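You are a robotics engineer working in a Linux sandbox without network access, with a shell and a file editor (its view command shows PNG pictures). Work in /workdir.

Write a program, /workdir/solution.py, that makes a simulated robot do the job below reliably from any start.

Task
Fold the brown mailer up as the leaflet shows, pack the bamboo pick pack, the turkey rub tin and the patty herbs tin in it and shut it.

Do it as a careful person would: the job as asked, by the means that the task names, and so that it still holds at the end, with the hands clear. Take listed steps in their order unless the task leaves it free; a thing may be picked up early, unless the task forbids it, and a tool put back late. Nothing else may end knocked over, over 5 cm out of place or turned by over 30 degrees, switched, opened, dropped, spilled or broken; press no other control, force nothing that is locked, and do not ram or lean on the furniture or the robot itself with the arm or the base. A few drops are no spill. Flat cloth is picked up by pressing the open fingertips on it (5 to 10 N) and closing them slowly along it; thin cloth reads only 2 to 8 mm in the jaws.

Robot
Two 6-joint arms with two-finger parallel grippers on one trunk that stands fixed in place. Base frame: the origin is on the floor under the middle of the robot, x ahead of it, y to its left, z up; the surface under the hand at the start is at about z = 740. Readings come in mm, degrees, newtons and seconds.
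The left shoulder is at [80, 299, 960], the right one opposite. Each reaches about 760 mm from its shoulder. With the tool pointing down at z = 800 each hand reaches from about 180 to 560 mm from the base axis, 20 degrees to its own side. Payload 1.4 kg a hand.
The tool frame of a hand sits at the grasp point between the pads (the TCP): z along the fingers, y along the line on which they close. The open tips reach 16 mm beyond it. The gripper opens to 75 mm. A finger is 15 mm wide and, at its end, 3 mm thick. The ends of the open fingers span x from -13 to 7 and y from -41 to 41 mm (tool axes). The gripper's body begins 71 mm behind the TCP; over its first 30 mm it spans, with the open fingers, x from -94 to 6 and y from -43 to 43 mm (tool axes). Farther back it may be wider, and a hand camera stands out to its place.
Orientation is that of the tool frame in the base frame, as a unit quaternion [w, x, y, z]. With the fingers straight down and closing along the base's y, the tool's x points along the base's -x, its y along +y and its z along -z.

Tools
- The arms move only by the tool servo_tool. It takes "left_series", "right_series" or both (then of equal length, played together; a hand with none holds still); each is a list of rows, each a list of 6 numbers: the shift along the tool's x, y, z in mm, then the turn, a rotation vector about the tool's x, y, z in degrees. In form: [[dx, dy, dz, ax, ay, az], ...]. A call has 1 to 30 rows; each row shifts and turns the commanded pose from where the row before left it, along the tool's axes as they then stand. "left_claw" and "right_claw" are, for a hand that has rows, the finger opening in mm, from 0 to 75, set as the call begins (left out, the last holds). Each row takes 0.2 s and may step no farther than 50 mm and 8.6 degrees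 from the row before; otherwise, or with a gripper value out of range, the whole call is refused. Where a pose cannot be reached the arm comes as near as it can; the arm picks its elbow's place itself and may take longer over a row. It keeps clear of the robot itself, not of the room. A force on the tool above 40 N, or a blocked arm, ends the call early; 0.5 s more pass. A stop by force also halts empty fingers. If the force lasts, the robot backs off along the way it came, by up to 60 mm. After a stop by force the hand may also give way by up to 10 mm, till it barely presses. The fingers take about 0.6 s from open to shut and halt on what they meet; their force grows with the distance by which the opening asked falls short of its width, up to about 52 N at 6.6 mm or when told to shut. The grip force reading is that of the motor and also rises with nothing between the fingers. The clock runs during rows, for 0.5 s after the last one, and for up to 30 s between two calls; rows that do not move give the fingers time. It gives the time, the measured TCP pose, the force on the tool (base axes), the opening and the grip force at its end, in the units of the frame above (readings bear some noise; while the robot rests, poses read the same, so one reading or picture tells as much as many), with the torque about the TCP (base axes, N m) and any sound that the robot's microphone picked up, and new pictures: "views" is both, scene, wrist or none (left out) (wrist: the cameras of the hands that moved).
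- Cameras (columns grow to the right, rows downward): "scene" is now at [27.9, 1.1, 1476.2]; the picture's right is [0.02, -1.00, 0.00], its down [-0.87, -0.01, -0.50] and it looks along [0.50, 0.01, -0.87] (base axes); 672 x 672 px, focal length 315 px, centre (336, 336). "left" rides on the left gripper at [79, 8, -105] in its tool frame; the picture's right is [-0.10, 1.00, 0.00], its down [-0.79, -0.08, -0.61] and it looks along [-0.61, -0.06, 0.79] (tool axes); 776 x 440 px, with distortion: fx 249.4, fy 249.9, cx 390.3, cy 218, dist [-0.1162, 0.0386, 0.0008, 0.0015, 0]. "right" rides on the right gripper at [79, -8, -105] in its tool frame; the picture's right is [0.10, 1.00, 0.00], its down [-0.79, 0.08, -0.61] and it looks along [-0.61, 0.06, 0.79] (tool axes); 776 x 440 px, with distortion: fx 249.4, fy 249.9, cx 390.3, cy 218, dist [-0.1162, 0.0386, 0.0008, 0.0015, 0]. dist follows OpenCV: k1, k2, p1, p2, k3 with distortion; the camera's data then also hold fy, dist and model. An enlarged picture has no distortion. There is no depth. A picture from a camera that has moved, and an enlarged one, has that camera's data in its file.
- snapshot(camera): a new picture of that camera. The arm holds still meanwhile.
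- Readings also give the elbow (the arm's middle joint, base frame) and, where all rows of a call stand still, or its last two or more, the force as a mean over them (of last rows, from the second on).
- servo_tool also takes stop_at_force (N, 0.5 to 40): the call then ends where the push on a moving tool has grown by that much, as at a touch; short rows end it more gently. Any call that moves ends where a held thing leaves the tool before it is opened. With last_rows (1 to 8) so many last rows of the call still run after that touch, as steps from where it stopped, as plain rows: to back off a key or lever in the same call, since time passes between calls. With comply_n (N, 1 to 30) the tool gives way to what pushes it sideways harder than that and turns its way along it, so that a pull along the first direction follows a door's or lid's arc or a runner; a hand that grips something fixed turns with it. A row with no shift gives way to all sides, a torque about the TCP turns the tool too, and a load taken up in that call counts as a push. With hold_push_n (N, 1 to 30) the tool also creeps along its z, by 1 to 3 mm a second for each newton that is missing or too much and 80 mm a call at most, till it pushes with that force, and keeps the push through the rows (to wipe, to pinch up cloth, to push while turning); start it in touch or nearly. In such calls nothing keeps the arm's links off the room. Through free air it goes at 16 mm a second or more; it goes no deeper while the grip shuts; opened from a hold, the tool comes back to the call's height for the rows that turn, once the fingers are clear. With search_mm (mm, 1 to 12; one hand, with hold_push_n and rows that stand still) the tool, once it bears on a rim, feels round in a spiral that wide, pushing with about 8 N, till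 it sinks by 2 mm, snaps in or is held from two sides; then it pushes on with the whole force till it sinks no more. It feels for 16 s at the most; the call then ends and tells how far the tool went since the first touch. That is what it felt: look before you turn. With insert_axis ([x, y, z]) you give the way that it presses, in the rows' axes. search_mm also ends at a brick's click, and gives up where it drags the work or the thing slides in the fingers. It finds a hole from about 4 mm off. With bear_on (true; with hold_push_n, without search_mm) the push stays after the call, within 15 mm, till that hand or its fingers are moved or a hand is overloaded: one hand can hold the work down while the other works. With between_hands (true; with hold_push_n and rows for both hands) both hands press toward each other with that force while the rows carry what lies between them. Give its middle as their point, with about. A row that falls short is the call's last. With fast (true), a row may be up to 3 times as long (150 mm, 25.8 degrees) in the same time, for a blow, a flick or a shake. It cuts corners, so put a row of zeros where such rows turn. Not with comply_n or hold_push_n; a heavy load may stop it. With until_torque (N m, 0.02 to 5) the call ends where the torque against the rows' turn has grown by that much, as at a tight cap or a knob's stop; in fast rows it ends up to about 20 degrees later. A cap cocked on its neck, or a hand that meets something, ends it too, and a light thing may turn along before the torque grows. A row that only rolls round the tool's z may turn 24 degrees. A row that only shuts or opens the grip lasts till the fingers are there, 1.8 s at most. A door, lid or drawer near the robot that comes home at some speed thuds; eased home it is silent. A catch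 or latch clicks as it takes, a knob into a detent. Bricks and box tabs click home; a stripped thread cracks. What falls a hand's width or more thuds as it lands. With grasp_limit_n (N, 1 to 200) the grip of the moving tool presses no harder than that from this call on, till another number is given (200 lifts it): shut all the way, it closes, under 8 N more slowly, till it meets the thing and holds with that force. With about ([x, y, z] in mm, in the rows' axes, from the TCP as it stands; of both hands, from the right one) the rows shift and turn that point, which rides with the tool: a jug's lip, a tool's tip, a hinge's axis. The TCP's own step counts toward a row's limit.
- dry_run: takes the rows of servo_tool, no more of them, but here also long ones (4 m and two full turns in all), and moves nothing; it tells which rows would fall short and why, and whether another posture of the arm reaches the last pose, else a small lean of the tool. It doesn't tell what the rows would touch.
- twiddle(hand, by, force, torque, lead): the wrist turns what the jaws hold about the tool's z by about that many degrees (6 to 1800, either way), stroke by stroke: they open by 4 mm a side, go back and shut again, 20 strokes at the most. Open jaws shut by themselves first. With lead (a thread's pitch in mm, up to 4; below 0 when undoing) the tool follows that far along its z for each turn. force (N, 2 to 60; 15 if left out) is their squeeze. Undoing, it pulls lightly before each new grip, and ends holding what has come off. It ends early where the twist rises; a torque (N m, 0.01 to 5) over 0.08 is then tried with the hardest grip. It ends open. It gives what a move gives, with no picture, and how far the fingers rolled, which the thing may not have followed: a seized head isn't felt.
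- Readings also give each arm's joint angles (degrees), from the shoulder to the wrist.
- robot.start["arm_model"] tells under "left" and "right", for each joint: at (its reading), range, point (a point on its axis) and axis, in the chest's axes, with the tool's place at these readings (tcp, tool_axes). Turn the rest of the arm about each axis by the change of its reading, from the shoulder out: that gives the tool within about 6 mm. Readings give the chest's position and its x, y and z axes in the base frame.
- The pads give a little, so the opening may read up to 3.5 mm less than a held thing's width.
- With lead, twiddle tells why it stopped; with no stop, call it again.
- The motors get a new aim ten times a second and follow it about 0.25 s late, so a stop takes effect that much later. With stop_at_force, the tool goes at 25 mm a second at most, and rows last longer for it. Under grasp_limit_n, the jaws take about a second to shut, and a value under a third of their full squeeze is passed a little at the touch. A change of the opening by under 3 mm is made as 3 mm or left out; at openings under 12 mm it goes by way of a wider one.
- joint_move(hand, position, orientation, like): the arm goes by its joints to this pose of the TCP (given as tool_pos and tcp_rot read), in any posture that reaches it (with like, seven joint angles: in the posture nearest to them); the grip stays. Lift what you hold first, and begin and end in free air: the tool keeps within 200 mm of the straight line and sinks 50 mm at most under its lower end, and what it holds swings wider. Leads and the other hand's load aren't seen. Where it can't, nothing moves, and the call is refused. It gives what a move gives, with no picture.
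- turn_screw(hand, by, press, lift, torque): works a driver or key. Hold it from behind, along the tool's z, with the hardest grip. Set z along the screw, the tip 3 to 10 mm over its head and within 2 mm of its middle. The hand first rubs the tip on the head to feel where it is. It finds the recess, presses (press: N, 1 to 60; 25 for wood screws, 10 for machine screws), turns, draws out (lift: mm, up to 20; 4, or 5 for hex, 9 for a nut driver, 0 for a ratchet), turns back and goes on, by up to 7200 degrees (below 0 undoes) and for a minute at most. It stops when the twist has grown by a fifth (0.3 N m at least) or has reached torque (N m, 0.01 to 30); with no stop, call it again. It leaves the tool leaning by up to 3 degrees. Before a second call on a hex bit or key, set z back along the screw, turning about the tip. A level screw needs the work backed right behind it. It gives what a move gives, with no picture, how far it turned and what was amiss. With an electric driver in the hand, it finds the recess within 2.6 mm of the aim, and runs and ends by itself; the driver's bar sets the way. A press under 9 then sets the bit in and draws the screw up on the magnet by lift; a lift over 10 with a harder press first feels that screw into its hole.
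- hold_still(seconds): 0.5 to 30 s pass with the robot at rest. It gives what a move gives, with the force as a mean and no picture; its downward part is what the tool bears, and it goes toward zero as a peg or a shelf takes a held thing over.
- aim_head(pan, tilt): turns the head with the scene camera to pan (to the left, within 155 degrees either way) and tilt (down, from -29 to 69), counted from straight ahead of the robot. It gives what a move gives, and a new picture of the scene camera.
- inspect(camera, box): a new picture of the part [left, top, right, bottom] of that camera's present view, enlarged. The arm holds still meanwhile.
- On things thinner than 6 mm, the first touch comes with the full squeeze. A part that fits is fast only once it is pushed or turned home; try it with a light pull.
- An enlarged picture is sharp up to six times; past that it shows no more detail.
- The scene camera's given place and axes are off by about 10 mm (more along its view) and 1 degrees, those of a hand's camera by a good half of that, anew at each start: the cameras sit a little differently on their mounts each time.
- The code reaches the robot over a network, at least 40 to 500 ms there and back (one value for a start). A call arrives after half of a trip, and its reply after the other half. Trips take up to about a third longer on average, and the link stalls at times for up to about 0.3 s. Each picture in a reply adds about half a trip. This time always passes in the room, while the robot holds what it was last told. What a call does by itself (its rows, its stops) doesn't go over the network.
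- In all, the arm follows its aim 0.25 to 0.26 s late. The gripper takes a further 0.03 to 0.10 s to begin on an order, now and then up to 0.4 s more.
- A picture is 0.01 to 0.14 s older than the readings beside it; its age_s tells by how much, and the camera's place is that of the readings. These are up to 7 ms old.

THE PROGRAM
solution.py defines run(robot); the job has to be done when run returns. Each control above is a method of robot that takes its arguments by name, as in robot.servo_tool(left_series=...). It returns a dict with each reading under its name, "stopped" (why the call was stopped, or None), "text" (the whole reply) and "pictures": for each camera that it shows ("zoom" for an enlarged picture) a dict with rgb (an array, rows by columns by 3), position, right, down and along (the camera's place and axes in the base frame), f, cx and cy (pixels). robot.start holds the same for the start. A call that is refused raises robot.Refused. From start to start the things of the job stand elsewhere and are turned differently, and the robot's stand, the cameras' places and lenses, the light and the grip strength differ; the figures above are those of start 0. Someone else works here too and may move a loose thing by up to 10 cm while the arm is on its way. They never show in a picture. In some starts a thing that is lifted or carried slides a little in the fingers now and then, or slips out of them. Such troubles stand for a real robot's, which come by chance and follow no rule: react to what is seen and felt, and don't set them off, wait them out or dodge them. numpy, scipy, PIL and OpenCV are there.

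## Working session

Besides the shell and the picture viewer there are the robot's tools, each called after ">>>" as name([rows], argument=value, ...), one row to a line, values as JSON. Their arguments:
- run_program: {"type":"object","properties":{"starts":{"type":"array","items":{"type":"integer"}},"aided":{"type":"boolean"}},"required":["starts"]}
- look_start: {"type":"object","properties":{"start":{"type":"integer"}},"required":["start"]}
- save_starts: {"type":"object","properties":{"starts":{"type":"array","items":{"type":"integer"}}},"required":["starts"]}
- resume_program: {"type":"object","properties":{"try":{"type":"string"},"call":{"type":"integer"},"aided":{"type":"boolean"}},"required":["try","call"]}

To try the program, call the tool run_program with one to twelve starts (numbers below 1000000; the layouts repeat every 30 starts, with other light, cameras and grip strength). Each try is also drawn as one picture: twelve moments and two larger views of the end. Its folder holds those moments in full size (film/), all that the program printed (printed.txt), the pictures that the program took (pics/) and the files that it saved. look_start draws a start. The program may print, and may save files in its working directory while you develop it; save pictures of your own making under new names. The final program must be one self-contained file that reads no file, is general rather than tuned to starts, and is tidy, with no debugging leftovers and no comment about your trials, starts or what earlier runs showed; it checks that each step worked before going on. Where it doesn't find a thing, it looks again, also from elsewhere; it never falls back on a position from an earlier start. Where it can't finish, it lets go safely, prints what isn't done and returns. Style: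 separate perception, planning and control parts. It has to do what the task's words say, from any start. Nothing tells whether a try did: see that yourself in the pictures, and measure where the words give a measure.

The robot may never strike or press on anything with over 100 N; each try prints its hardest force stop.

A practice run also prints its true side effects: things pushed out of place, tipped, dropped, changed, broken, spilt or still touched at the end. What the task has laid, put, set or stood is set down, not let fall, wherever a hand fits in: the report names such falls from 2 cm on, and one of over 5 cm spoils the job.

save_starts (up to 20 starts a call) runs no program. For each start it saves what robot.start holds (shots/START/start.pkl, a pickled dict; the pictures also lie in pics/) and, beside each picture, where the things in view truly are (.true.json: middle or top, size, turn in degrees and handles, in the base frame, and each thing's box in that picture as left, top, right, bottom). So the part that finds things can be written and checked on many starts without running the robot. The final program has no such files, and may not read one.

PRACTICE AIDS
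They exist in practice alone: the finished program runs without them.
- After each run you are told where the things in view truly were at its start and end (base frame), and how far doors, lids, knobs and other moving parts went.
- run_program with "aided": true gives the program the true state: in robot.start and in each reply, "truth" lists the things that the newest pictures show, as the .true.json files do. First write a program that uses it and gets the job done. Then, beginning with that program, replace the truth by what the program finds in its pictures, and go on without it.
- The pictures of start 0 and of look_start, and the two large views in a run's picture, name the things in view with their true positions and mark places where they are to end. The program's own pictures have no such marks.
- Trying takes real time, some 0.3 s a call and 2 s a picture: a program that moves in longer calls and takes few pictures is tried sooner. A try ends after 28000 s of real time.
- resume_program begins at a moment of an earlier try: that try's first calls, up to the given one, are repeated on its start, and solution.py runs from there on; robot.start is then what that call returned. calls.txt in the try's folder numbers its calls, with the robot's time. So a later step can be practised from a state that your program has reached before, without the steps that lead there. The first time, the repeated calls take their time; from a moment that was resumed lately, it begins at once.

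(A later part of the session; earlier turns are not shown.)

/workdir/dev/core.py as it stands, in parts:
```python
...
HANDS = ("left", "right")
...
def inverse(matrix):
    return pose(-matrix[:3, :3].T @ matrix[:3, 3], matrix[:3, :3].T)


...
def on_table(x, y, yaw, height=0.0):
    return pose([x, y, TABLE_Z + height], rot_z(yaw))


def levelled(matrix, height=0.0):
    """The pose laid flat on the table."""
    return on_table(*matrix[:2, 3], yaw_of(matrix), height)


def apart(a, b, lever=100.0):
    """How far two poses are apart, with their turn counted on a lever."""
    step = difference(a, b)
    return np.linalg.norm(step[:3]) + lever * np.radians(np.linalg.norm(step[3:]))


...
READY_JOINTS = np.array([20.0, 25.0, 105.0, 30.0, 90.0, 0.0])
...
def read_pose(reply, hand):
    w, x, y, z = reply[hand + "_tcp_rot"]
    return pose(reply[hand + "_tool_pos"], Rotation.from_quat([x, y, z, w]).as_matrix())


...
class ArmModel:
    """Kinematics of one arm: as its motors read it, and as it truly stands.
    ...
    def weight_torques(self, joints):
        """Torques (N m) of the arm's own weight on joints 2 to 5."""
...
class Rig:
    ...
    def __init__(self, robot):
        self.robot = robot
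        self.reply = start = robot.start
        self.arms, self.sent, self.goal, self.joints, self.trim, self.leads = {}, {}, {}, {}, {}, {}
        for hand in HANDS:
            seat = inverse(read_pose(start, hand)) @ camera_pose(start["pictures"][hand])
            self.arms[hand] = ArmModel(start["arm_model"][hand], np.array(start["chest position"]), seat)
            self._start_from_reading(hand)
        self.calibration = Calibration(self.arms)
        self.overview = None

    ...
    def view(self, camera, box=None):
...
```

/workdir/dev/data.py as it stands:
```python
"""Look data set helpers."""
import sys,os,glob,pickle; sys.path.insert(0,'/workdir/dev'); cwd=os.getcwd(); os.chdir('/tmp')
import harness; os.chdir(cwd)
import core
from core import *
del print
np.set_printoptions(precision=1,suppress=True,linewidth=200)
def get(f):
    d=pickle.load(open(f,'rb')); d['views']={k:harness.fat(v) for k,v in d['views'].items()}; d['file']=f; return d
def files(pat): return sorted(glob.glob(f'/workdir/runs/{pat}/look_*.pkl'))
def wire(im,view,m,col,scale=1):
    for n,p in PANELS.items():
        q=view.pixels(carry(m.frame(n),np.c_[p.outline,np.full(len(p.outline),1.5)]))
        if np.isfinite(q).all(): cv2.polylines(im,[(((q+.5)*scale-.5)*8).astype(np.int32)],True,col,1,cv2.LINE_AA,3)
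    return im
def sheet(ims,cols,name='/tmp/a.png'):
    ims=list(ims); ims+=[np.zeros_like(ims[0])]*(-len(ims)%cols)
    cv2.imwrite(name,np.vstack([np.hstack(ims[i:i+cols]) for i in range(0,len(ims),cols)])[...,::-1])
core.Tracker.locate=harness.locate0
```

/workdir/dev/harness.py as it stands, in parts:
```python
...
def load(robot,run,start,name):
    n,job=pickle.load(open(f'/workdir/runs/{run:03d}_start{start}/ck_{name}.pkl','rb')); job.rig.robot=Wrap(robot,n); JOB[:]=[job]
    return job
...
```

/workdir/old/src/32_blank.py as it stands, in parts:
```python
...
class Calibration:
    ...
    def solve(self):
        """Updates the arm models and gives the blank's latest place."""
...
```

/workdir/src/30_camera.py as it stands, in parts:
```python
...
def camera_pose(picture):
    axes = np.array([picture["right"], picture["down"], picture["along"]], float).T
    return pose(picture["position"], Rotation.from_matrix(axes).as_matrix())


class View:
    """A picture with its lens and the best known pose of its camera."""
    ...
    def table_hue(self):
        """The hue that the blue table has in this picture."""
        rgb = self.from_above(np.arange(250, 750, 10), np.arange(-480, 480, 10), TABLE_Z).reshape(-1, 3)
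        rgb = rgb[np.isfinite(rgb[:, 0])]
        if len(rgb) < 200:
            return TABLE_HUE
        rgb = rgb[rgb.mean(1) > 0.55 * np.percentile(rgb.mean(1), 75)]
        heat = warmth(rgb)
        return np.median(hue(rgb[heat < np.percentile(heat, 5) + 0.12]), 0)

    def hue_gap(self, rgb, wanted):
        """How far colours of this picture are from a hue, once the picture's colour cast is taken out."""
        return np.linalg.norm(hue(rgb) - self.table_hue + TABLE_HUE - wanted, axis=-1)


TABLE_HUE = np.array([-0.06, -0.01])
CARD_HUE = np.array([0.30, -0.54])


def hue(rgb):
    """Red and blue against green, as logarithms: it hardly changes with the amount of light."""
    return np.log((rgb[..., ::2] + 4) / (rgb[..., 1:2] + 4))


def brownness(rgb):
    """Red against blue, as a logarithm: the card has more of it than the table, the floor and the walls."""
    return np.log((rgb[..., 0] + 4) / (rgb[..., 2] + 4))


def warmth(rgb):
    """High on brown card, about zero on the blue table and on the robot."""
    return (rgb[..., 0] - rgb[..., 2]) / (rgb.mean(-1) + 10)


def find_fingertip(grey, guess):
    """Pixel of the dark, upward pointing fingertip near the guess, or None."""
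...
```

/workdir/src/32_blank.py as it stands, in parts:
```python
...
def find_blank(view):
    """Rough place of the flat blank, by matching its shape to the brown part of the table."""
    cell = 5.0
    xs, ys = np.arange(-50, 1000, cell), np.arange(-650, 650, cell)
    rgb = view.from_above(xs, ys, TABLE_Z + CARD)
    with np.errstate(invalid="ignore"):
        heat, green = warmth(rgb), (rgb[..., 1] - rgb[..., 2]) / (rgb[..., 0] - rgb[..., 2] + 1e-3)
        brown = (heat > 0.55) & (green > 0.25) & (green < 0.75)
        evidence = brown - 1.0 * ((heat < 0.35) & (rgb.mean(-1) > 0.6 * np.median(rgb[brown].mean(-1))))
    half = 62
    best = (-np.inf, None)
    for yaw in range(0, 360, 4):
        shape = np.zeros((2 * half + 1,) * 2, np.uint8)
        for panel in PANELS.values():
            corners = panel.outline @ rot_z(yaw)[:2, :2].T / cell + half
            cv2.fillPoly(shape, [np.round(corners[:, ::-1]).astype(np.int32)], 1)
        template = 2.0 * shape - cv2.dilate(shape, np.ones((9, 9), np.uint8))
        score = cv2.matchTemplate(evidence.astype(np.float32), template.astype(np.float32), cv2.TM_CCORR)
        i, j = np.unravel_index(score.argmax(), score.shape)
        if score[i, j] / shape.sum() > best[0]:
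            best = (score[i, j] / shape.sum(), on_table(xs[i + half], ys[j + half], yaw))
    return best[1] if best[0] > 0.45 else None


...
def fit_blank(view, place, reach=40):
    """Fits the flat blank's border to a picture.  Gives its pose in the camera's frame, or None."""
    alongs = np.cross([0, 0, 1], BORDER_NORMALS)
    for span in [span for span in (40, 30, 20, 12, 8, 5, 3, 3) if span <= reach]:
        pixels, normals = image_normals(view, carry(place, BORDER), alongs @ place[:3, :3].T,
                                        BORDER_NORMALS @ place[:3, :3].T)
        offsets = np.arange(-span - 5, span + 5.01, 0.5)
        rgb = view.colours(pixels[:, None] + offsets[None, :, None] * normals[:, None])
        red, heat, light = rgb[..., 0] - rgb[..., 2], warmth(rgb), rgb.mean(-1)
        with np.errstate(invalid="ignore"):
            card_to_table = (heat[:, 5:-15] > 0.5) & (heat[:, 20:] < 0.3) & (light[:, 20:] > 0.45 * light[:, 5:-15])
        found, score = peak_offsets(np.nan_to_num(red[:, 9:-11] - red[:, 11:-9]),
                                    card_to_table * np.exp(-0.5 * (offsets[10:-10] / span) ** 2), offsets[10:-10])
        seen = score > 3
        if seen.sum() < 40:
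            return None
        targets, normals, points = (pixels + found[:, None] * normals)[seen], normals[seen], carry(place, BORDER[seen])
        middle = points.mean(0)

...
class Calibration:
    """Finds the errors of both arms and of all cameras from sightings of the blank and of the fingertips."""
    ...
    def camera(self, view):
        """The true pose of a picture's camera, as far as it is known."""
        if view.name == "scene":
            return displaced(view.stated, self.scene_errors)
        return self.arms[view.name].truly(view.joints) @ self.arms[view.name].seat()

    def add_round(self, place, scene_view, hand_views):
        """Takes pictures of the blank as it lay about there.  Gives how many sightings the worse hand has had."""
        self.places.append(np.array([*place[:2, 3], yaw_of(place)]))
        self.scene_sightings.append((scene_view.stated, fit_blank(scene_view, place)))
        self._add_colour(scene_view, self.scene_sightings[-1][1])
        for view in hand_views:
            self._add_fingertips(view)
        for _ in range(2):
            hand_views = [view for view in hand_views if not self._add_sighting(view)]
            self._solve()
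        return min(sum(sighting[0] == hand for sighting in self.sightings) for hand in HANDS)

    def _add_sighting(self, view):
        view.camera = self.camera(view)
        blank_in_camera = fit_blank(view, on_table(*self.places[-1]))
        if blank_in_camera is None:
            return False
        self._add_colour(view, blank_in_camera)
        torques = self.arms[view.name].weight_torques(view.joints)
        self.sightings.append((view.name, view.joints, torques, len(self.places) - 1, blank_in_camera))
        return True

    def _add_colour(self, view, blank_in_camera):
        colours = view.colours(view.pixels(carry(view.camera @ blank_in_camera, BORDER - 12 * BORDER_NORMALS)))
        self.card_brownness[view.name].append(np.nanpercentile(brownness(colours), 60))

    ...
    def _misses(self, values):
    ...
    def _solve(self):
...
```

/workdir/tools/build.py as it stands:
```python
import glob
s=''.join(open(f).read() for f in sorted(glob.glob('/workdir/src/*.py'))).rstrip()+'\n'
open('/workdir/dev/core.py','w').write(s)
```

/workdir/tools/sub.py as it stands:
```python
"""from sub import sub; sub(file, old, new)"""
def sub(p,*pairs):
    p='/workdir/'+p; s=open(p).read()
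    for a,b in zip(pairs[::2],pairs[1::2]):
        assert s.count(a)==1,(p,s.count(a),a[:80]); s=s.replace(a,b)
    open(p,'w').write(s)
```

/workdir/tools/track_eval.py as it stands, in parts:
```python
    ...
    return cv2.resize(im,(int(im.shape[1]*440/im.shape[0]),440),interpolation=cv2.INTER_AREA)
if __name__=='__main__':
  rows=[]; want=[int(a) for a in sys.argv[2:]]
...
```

```bash
cd /workdir/tools && python3 - <<'E'
from sub import sub
sub('src/30_camera.py','''        heat = warmth(rgb)
        return np.median(hue(rgb[heat < np.percentile(heat, 5) + 0.12]), 0)
''','''        brown = brownness(rgb)
        return np.median(hue(rgb[brown < np.percentile(brown, 5) + 0.12]), 0)

    def warmth(self, rgb):
        """Brownness beyond the table's: some 0.85 on the card, whatever the picture's colour cast."""
        return brownness(rgb) - self.table_hue @ [1, -1]
''','''CARD_HUE = np.array([0.30, -0.54])
''','','''def warmth(rgb):
    """High on brown card, about zero on the blue table and on the robot."""
    return (rgb[..., 0] - rgb[..., 2]) / (rgb.mean(-1) + 10)


''','')
sub('src/32_blank.py','''        heat, green = warmth(rgb), (rgb[..., 1] - rgb[..., 2]) / (rgb[..., 0] - rgb[..., 2] + 1e-3)
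        brown = (heat > 0.55) & (green > 0.25) & (green < 0.75)
        evidence = brown - 1.0 * ((heat < 0.35) & (rgb.mean(-1) > 0.6 * np.median(rgb[brown].mean(-1))))
''','''        brown = view.hue_gap(rgb, CARD_HUE) < 0.2
        evidence = brown - 1.0 * ((view.warmth(rgb) < 0.4) & (rgb.mean(-1) > 0.6 * np.median(rgb[brown].mean(-1))))
''','''warmth(rgb), rgb.mean(-1)
        with np.errstate(invalid="ignore"):
            card_to_table = (heat[:, 5:-15] > 0.5) & (heat[:, 20:] < 0.3) &''','''view.warmth(rgb), rgb.mean(-1)
        with np.errstate(invalid="ignore"):
            card_to_table = (heat[:, 5:-15] > 0.58) & (heat[:, 20:] < 0.36) &''')
sub('src/30_camera.py','''TABLE_HUE = np.array([-0.06, -0.01])
''','''TABLE_HUE = np.array([-0.06, -0.01])
CARD_HUE = np.array([0.29, -0.54])
''')
E
cd .. && python3 tools/build.py && cat > tools/cal_eval.py <<'E'
"""replays the first calibration of runs from their pictures"""
import sys,json; sys.path.insert(0,'/workdir/dev')
from data import *
from PIL import Image
def pic(f):
    p=json.load(open(f[:-4]+'.json')); p['rgb']=np.array(Image.open(f).convert('RGB')); return p
def replay(run):
    s=int(run.split('start')[1]); st=pickle.load(open(f'/workdir/shots/{s if s<32 else s%30}/start.pkl','rb'))
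    arms={h:ArmModel(st['arm_model'][h],np.array(st['chest position']),inverse(read_pose(st,h))@camera_pose(st['pictures'][h])) for h in HANDS}
    fs=sorted(glob.glob(run+'/pics/*.png'))[3:]; z=[i for i,f in enumerate(fs) if 'zoom' in f]; views=[]
    for f in fs[z[0]+1:z[1]-1]:
        h=f[:-4].split('_')[-1]; p=pic(f); a=arms[h]; views.append(View(p,h,a.solve(camera_pose(p)@inverse(a.camera_seat),READY_JOINTS,a.as_read))); views[-1].file=f
    rough=find_blank(View(pic(fs[z[1]-1]),'scene')); sc=View(pic(fs[z[1]]),'scene'); place=levelled(sc.camera@fit_blank(sc,rough))
    c=Calibration(arms); n=c.add_round(place,sc,views); return c,views
if __name__=='__main__':
  for run in sorted(sum([glob.glob('/workdir/runs/'+a) for a in sys.argv[1:]],[])):
    try: c,views=replay(run)
    except IndexError: continue
    n=len(c.sightings); m=c._misses(np.concatenate([c.arms[h].errors for h in HANDS]+[c.scene_errors]+c.places))[:6*n].reshape(-1,6)
    print(run[-11:],len(views),'tips',len(c.fingertips),' '.join(f'{s[0][0]}{np.linalg.norm(x):.0f}' for s,x in zip(c.sightings,m)))
E
python3 tools/cal_eval.py '061_*' '060_*'; cat > /tmp/c.py <<'E'
import sys,json; sys.path.insert(0,'/workdir/dev')
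from data import *
o=[]
for s in range(32):
    st=pickle.load(open(f'/workdir/shots/{s}/start.pkl','rb')); tr={}
    for f in glob.glob(f'/workdir/shots/{s}/pics/*.true.json'): tr.update({t['name']:t for t in json.load(open(f))['things']})
    P=on_table(*tr['brown mailer']['centre'][:2],tr['brown mailer']['yaw']); r=find_blank(View(st['pictures']['scene'],'scene'))
    o.append(f'{s}:'+('None' if r is None else f'{apart(r,P):.0f}'))
print(*o)
E
python3 /tmp/c.py
```

```text
/060_start0 12 tips 11 l1 l1 l1 l0 l1 l3 l2 r1 r2 r1 r1 r2
060_start14 12 tips 10 l1 l2 l1 l1 l1 l4 r1 r2 r1 r1 r4
060_start16 14 tips 12 l1 l3 l2 l2 l1 l2 l2 r1 r1 r2 r2 r1 r2 r2
/061_start0 12 tips 10 l1 l1 l1 l1 l1 l2 l1 r1 r3 r1 r1 r2
061_start11 13 tips 12 l2 l2 l4 l1 l3 l2 l5 r2 r6 r25 r3 r5 r24
/061_start2 13 tips 12 l1 l1 l1 l2 l2 l2 r1 r3 r2 r2 r1 r3
/061_start5 13 tips 11 l2 l3 l1 l1 l2 l2 r1 r2 r2 r1 r1 r3 r2
/061_start8 13 tips 12 l2 l1 l2 l2 l1 l3 l2 r2 r2 r2 r2 r1 r4
0:24 1:25 2:9 3:24 4:13 5:19 6:12 7:20 8:26 9:23 10:20 11:7 12:15 13:34 14:9 15:7 16:31 17:21 18:7 19:17 20:12 21:11 22:11 23:18 24:33 25:19 26:24 27:28 28:7 29:9 30:17 31:38
```

```bash
cd /workdir/tools && python3 - <<'E'
from sub import sub
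sub('src/32_blank.py','''        for _ in range(2):
            hand_views = [view for view in hand_views if not self._add_sighting(view)]
            self._solve()
''','''        earlier = self.sightings
        for reach in (40, 20, 12):
            self.sightings = list(earlier)
            for view in hand_views:
                self._add_sighting(view, reach)
            self._solve()
''','''    def _add_sighting(self, view):
        view.camera = self.camera(view)
        blank_in_camera = fit_blank(view, on_table(*self.places[-1]))
        if blank_in_camera is None:
            return False
        self._add_colour(view, blank_in_camera)
        torques = self.arms[view.name].weight_torques(view.joints)
        self.sightings.append((view.name, view.joints, torques, len(self.places) - 1, blank_in_camera))
        return True
''','''    def _add_sighting(self, view, reach):
        view.camera = self.camera(view)
        blank_in_camera = fit_blank(view, on_table(*self.places[-1]), reach)
        if blank_in_camera is not None:
            self._add_colour(view, blank_in_camera)
            torques = self.arms[view.name].weight_torques(view.joints)
            self.sightings.append((view.name, view.joints, torques, len(self.places) - 1, blank_in_camera))
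''')
E
cd .. && python3 tools/build.py && time python3 tools/cal_eval.py '061_*' ; grep -vE 'LOOK' runs/061_start8/log.txt | sed -n '/^=== 2/,/^=== 3/p' | cut -c1-170; sed -n '/^140 /,/^165 /p' runs/061_start8/log.txt | cut -c1-200
```

```text
/061_start0 12 tips 10 l1 l1 l1 l1 l1 l2 l1 r1 r3 r1 r1 r2
061_start11 13 tips 12 l2 l2 l4 l1 l3 l2 l5 r1 r4 r24 r1 r3
/061_start2 13 tips 12 l1 l1 l1 l2 l1 l2 r1 r3 r2 r2 r1 r3
/061_start5 13 tips 11 l2 l3 l1 l1 l2 l2 r1 r2 r2 r1 r1 r3 r2
/061_start8 13 tips 12 l2 l1 l2 l2 l1 l3 l2 r2 r2 r2 r2 r1 r4
=== 2 lay the mailer ready call 38
39 make_room>park:1754  l<-0,0,2|-0,-0,-1|74.9> r<-0,-1,-2|-0,0,1|74.9> [329,107,-101] bam(495,-155,749) tur(416,393,750) pat(311,419,750) 
42 stow>hover:1773  r<0,-1,-3|0,-0,1|0.0> [329,107,-101] bam(495,-155,749) tur(416,393,750) pat(311,419,750) lea(744,-77,873) 
44 stow>slide:1778  r<-1,-1,-1|0,0,0|0.0> 
45 stow>slide:1779  r<0,-0,0|-0,0,-4|0.0> [329,107,-101] bam(496,-154,749) tur(416,393,750) pat(311,419,750) lea(744,-77,873) 
46 stow>slide:1780  r<5,1,2|1,-0,-4|0.0> [329,107,-101] bam(457,-412,749) tur(416,393,750) pat(311,419,750) 
47 stow>slide:1787  r<5,1,2|1,-0,-4|0.0> 
48 stow>slide:1789  r<-1,-2,-1|0,-0,0|0.0> 
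49 stow>park:1754  r<-0,0,-1|0,0,1|0.0> 
53 make_room>hover:1773  l<2,-0,1|-0,0,-1|0.0> r<0,-2,-1|0,0,0|0.0> 
57 make_room>slide:1778  l<1,0,-1|-0,-0,1|0.0> r<-2,-3,1|-0,1,-1|0.0> 
58 make_room>slide:1779  l<2,0,-0|-0,0,-3|0.0> r<-1,-3,1|-0,1,-4|0.0> 
59 make_room>slide:1780  l<-1,2,1|2,0,-4|0.0> r<-4,-1,0|2,1,-3|0.0> [337,38,-95] bam(457,-412,749) tur(416,393,750) pat(311,419,750) 
60 make_room>slide:1789  l<-2,0,-1|0,-0,1|0.0> r<0,-2,-2|0,-0,1|0.0> 
61 make_room>park:1754  l<-0,-0,-1|0,-0,1|0.0> r<1,-1,1|-0,0,-1|0.0> 
64 make_room>hover:1773  l<-0,-3,-2|-0,0,1|0.0> r<-1,0,-2|0,-0,1|0.0> 
68 make_room>slide:1778  l<0,1,-1|-0,0,0|0.0> r<-2,-2,-0|0,0,0|0.0> 
69 make_room>slide:1779  l<1,-0,1|-0,0,-4|0.0> r<-1,-3,0|0,0,-4|0.0> 
70 make_room>slide:1780  l<1,0,1|2,0,-4|0.0> r<-2,-1,1|1,1,-4|0.0> [341,20,-93] bam(457,-412,749) tur(416,393,750) pat(311,419,750) 
71 make_room>slide:1789  l<-1,-0,-1|-0,-0,1|0.0> r<-0,-2,-1|0,0,1|0.0> [341,19,-93] bam(457,-412,749) tur(416,393,750) pat(311,419,750) 
72 make_room>park:1754  l<-1,-0,-1|0,0,1|0.0> r<0,0,1|-0,-0,-1|0.0> 
=== 3 calibrate at the place of work call 74
140 take_flat_wing>let_go:1769  r<-1,1,-3|0,-1,1|0.0> 
141 raise_back_wall>hold:1802  r<-0,1,-0|0,-1,1|0.0> [343,19,-92] w-40
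144 LOOK raise_back_wall>hold:1803 [344.   15.6] -92.7  w-41 | off 0 a0.92  t=216 real=225
145 raise_back_wall>hold:1805  r<0,-1,-3|1,-2,3|0.0> 
146 raise_back_wall>hold:1806  r<-3,1,3|-0,-0,-1|0.0> 
147 raise_back_wall>hold:1809  r<2,-4,-4|1,-0,-14|0.0> 
150 LOOK raise_back_wall>hold:1810 [343.9  15.3] -92.7  w-41 | off 0 a0.84  t=222 real=237
151 fold_long_walls>raise_back_wall:1967  l<-6,-3,-12|1,-2,-2|2.7> r<2,-4,-4|1,-0,-14|0.0> [341,19,-91] B113 L2
152 raise_back_wall>let_go:1764  r<-2,4,4|-0,-0,-1|0.0> 
153 raise_back_wall>let_go:1769  r<-2,2,-2|3,-5,6|0.0> [338,19,-92] L2
154 fold_long_walls>raise_back_wall:1971  r<1,-2,-0|-1,2,-2|0.0> [336,19,-92] L2 B112
155 fold_long_walls>overfold_back_wall:1978  l<-5,-9,-15|-0,-0,-3|2.7> [352,-86,-98] L4
158 LOOK fold_long_walls>overfold_back_wall:1980 [366.7 -80. ] -89.8  B120 L9 w-48 | off 67 a0.12 ERR w-+49 L+5 [13.   8.8 -0.   0.  -0.   8.5] t=236 real=271
159 LOOK fold_long_walls>overfold_back_wall:1980 [352.4 -89.1] -98.6  B132 L8 w-8 | off 98 a0.91 ERR w-+9 t=236 real=277
160 fold_long_walls>overfold_back_wall:1983  r<-1,-3,-2|0,-0,1|0.0> [352,-86,-98] L4 B135
161 fold_long_walls>overfold_back_wall:1984  r<1,-2,-0|0,0,0|0.0> [352,-86,-98] B135 L4
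162 fold_long_walls>overfold_back_wall:1986  r<3,1,-5|0,-5,-25|0.0> l<2,2,4|0,0,-2|2.7> [352,-86,-99] w--20 be+-35 B151 be--35
163 fold_long_walls>overfold_back_wall:1989  r<3,-0,-7|0,-5,-24|0.0> l<0,5,3|1,2,-1|2.7> [352,-86,-99] w--16 be+-45 B153 be--45 L-33
164 fold_long_walls>overfold_back_wall:1990  r<-0,-2,0|0,-0,0|0.0> l<3,-1,-2|-1,-1,-1|2.7> [349,-89,-100] w--13 be+-21 B138 be--21 L-16
165 fold_long_walls>overfold_back_wall:1992  r<1,-1,-2|0,-0,1|0.0> [349,-89,-100] w--13 be--21 L-16 be+-21 B138
real	0m21.872s
user	0m21.977s
sys	0m0.128s
```

```bash
cd /workdir && sed -n '/^236 /,/^254 /p' runs/061_start0/log.txt | cut -c1-170; grep -E "^(250|251) " runs/061_start0/calls.txt | cut -c1-400; grep -n '!!' -B3 runs/060_start16/log.txt | cut -c1-200; for s in 0 5; do sed -n '/^=== 2/,/^=== 3/p' runs/061_start$s/log.txt | grep -E "slide:(1780|1787)" | cut -c1-150 | sed 's/lea(.*//; s/make_room>//'; done
```

```text
250 329.9 s servo_tool
251 331.0 s servo_tool
101-145 make_room>slide:1453  l<0,-3,-5|-1,0,2|0.0> r<2,-1,-2|-0,-0,1|0.0> 
102-146 make_room>park:1420  l<2,-1,-3|-0,-0,2|0.0> r<-0,2,2|-0,-0,-2|0.0> 
103-149 make_room>hover:1459  l<-4,-5,-2|-1,-0,1|0.0> r<-0,1,-0|0,0,-0|0.0> 
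104:  !! 150 servo_tool stopped in row 6 (right hand): the force on the tool passed its limit at 40 N (the readings are from after the stop); the commanded pose is now the measured one []
44 stow>slide:1780  l<-7,-5,1|-0,-0,-2|0.0> [405,183,162] bam(307,-386,749) tur(460,465,750) pat(327,393,750) 
45 stow>slide:1787  l<-6,-5,1|0,0,-2|0.0> 
46 stow>slide:1787  l<-7,-4,1|1,1,-2|0.0> 
47 stow>slide:1787  l<-6,-5,1|1,1,-2|0.0> 
48 stow>slide:1787  l<-5,-3,1|1,1,-3|0.0> [405,183,162] bam(307,-386,749) tur(460,465,750) pat(326,392,750) 
49 stow>slide:1787  l<-4,-2,1|2,1,-3|0.0> 
61 slide:1780  l<-5,4,2|1,1,-4|0.0> r<-1,1,2|-1,1,-4|0.0> [386,96,-175] bam(307,-386,749) tur(460,465,750) pat(326,392,750) 
62 slide:1787  l<-5,4,2|1,1,-4|0.0> r<-1,1,2|-1,1,-4|0.0> 
63 slide:1787  l<-5,4,2|1,1,-4|0.0> r<-1,1,2|-1,1,-5|0.0> 
64 slide:1787  l<-5,3,2|2,0,-4|0.0> r<-1,1,2|-1,1,-4|0.0> 
65 slide:1787  l<-3,3,2|2,0,-4|0.0> r<-1,0,2|-1,1,-4|0.0> 
76 slide:1780  l<-5,5,3|2,1,-4|0.0> r<-2,2,2|-2,1,-4|0.0> [380,67,-163] bam(307,-386,749) tur(460,465,750) pat(326,392,750) 
77 slide:1787  l<-4,5,2|2,0,-4|0.0> r<-1,0,2|-2,0,-4|0.0> 
78 slide:1787  l<-3,4,2|3,-0,-4|0.0> r<-1,1,2|-2,0,-5|0.0> 
79 slide:1787  l<-2,4,2|3,-0,-4|0.0> r<-1,0,2|-2,0,-5|0.0> 
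90 slide:1780  l<-6,5,2|2,0,-4|0.0> r<4,-2,2|-3,1,-5|0.0> [376,57,-155] bam(307,-386,749) tur(460,465,750) pat(326,392,750) 
91 slide:1787  l<-1,4,2|3,-0,-4|0.0> r<-4,-0,2|-2,0,-4|0.0> [374,57,-155] bam(307,-386,749) tur(460,465,750) pat(326,392,750) 
102 slide:1780  l<-2,4,2|2,-1,-4|0.0> r<3,-2,2|-2,1,-5|0.0> [366,53,-149] bam(307,-386,749) tur(460,465,750) pat(326,392,750) 
113 slide:1780  l<-3,4,3|2,-0,-5|0.0> r<10,-7,2|-4,1,-6|0.0> [366,47,-135] bam(307,-386,749) tur(460,465,750) pat(326,392,750) 
114 slide:1787  l<-0,3,2|2,-1,-4|0.0> r<-13,3,2|-1,0,-2|0.0> 
115 slide:1787  l<0,2,2|2,-1,-5|0.0> r<-12,2,2|0,0,-2|0.0> 
116 slide:1787  l<1,2,2|2,-1,-5|0.0> r<-12,0,2|2,0,-2|0.0> [365,47,-135] bam(307,-386,749) tur(460,465,750) pat(326,392,750) 
117 slide:1787  l<1,2,2|2,-1,-5|0.0> r<-11,0,1|2,0,-2|0.0> 
118 slide:1787  l<1,1,2|2,-1,-5|0.0> r<-8,2,1|3,0,-2|0.0> [364,47,-135] bam(307,-386,749) tur(460,465,750) pat(326,392,750) 
129 slide:1780  l<-1,6,3|2,-1,-4|0.0> r<6,-7,2|-3,2,-6|0.0> [362,38,-124] bam(307,-386,749) tur(460,465,750) pat(326,392,750) 
130 slide:1787  l<-0,5,2|2,-1,-4|0.0> r<-10,4,3|-1,1,-3|0.0> 
131 slide:1787  l<1,4,2|2,-2,-4|0.0> r<-11,4,2|0,0,-2|0.0> 
132 slide:1787  l<1,2,2|2,-2,-5|0.0> r<-10,4,2|1,-0,-2|0.0> 
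133 slide:1787  l<1,2,2|2,-2,-5|0.0> r<-9,3,2|2,-0,-2|0.0> [361,38,-124] bam(307,-386,749) tur(460,465,750) pat(326,392,750) 
134 slide:1787  l<1,1,2|1,-2,-5|0.0> r<-8,3,1|3,-0,-2|0.0> 
145 slide:1780  l<-3,6,2|2,-2,-4|0.0> r<-5,2,3|-1,1,-4|0.0> [351,28,-112] bam(307,-386,749) tur(460,465,750) pat(326,392,750) 
146 slide:1787  l<-1,3,2|2,-2,-5|0.0> r<-6,3,2|0,1,-3|0.0> [350,28,-112] bam(307,-386,749) tur(460,465,750) pat(326,392,750) 
147 slide:1787  l<0,1,2|2,-2,-4|0.0> r<-6,3,2|1,0,-3|0.0> 
148 slide:1787  l<0,1,2|2,-2,-4|0.0> r<-6,2,2|1,0,-3|0.0> 
149 slide:1787  l<1,-1,2|1,-2,-5|0.0> r<-6,2,2|2,0,-3|0.0> 
150 slide:1787  l<1,-0,2|1,-2,-5|0.0> r<-5,2,2|2,-0,-3|0.0> 
161 slide:1780  l<-3,3,1|1,-1,-4|0.0> r<-4,2,2|-0,1,-4|0.0> [332,11,-96] bam(307,-386,749) tur(460,465,750) pat(326,392,750) 
172 slide:1780  l<0,5,2|0,-2,-4|0.0> r<3,-5,2|-1,2,-6|0.0> [332,9,-94] bam(307,-386,749) tur(460,465,750) pat(326,392,750) 
173 slide:1787  l<-0,1,2|0,-2,-4|0.0> r<-5,10,3|-0,1,-3|0.0> [331,9,-93] bam(307,-386,749) tur(460,465,750) pat(326,392,750) 
174 slide:1787  l<-0,-0,2|0,-2,-5|0.0> r<-5,9,2|0,-0,-3|0.0> 
175 slide:1787  l<-0,-0,2|0,-2,-5|0.0> r<-5,9,2|1,-1,-3|0.0> 
176 slide:1787  l<-0,-0,2|0,-2,-5|0.0> r<-4,8,2|1,-2,-3|0.0> 
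177 slide:1787  l<-0,-0,2|0,-2,-5|0.0> r<-4,6,2|2,-2,-4|0.0> [330,9,-93] bam(307,-386,749) tur(460,465,750) pat(326,392,750) 
46 stow>slide:1780  r<-7,6,2|-0,1,-4|0.0> [437,-40,-177] bam(318,-424,749) tur(516,178,750) pat(360,211,750) 
47 stow>slide:1787  r<-7,5,2|0,1,-4|0.0> 
48 stow>slide:1787  r<-7,5,2|1,0,-4|0.0> 
49 stow>slide:1787  r<-6,5,2|2,-0,-4|0.0> 
50 stow>slide:1787  r<-4,4,2|2,-0,-5|0.0> [437,-40,-177] bam(317,-424,749) tur(516,178,750) pat(360,211,750) 
51 stow>slide:1787  r<-3,3,2|2,-1,-5|0.0> [437,-40,-177] bam(314,-423,749) tur(516,178,750) pat(360,211,750) 
61 stow>slide:1780  l<-2,-5,2|-0,-1,-5|0.0> [437,-40,-177] bam(314,-423,749) tur(516,178,750) pat(335,385,750) 
62 stow>slide:1787  l<-2,-5,2|0,-1,-5|0.0> 
63 stow>slide:1787  l<-1,-4,1|0,-0,-5|0.0> [437,-40,-177] bam(314,-423,749) tur(516,178,750) pat(334,385,750) 
73 stow>slide:1780  l<1,-8,0|-0,-1,-4|0.0> [437,-40,-177] bam(314,-423,749) tur(517,382,750) pat(335,385,750) 
74 stow>slide:1787  l<1,-6,1|-1,0,-4|0.0> 
75 stow>slide:1787  l<1,-5,1|-1,0,-4|0.0> 
87 slide:1780  l<0,-0,1|2,-1,-4|0.0> r<2,-3,2|-1,-1,-4|0.0> [424,15,-161] bam(314,-423,749) tur(517,382,750) pat(335,385,750) 
98 slide:1780  l<-5,4,1|2,-1,-3|0.0> r<-4,-3,3|-2,-0,-4|0.0> [410,26,-151] bam(314,-423,749) tur(517,382,750) pat(335,385,750) 
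99 slide:1787  l<-1,1,1|2,-1,-4|0.0> r<-6,-3,2|-0,0,-3|0.0> [408,26,-151] bam(314,-423,749) tur(517,382,750) pat(335,385,750) 
100 slide:1787  l<-0,1,1|2,-1,-4|0.0> r<-6,-2,2|0,0,-3|0.0> 
101 slide:1787  l<-0,1,0|2,-1,-4|0.0> r<-6,-2,2|1,0,-3|0.0> 
102 slide:1787  l<-0,1,0|2,-1,-4|0.0> r<-6,-1,2|1,1,-3|0.0> 
103 slide:1787  l<-0,1,1|2,-1,-4|0.0> r<-6,-1,2|2,1,-3|0.0> 
114 slide:1780  l<-3,6,2|2,-1,-3|0.0> r<-1,-5,3|-2,0,-5|0.0> [395,25,-136] bam(314,-423,749) tur(517,382,750) pat(335,385,750) 
115 slide:1787  l<1,3,1|2,-1,-4|0.0> r<-7,-0,2|-0,0,-3|0.0> [393,26,-136] bam(314,-423,749) tur(517,382,750) pat(335,385,750) 
116 slide:1787  l<1,2,1|2,-1,-4|0.0> r<-6,1,2|0,0,-3|0.0> 
117 slide:1787  l<1,2,1|2,-1,-4|0.0> r<-6,-0,2|1,0,-3|0.0> 
118 slide:1787  l<1,1,1|2,-2,-4|0.0> r<-6,0,2|1,0,-3|0.0> 
119 slide:1787  l<2,1,1|1,-2,-4|0.0> r<-6,-0,2|1,0,-3|0.0> 
130 slide:1780  l<-2,5,1|2,-1,-4|0.0> r<-3,-2,2|-1,1,-4|0.0> [387,18,-122] bam(314,-423,749) tur(517,382,750) pat(335,385,750) 
131 slide:1787  l<1,3,1|1,-1,-4|0.0> r<-4,-1,2|-1,1,-4|0.0> [386,18,-121] bam(314,-423,749) tur(517,382,750) pat(335,385,750) 
142 slide:1780  l<-1,3,-0|1,-2,-3|0.0> r<-5,4,2|-0,1,-3|0.0> [355,-1,-105] bam(314,-423,749) tur(517,382,750) pat(335,385,750) 
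143 slide:1787  l<1,1,-0|1,-2,-3|0.0> r<-5,4,2|-0,1,-3|0.0> [353,-2,-104] bam(314,-423,749) tur(517,382,750) pat(335,385,750) 
144 slide:1787  l<1,1,-0|1,-2,-3|0.0> r<-5,3,2|0,0,-3|0.0> 
145 slide:1787  l<1,-0,-1|1,-2,-3|0.0> r<-5,3,2|1,0,-3|0.0> 
146 slide:1787  l<1,-0,-0|1,-2,-3|0.0> r<-5,3,2|1,-0,-3|0.0> 
147 slide:1787  l<2,-1,-0|0,-2,-3|0.0> r<-3,2,2|1,-0,-4|0.0> [352,-3,-104] bam(314,-423,749) tur(517,382,750) pat(335,385,750) 
158 slide:1780  l<3,2,0|-1,-1,-3|0.0> r<-2,4,3|-0,1,-4|0.0> [358,-6,-99] bam(314,-423,749) tur(517,382,750) pat(335,385,750) 
169 slide:1780  l<2,2,1|-1,-1,-3|0.0> r<-4,5,4|-0,1,-4|0.0> [361,-7,-97] bam(314,-423,749) tur(517,382,750) pat(335,385,750) 
170 slide:1787  l<2,2,1|-1,-1,-3|0.0> r<-3,5,2|0,0,-3|0.0> 
171 slide:1787  l<1,2,1|-1,-1,-4|0.0> r<-3,5,2|0,0,-3|0.0> 
172 slide:1787  l<1,1,0|-1,-1,-3|0.0> r<-3,4,2|1,-0,-3|0.0> 
173 slide:1787  l<1,1,0|-1,-1,-3|0.0> r<-3,5,2|1,-1,-4|0.0> 
174 slide:1787  l<1,1,0|-2,-2,-3|0.0> r<-3,4,2|1,-1,-4|0.0> 
185 slide:1780  l<1,2,1|-1,-1,-4|0.0> r<-3,1,3|-0,1,-4|0.0> [363,-8,-96] bam(314,-423,749) tur(517,382,750) pat(335,385,750) 
```

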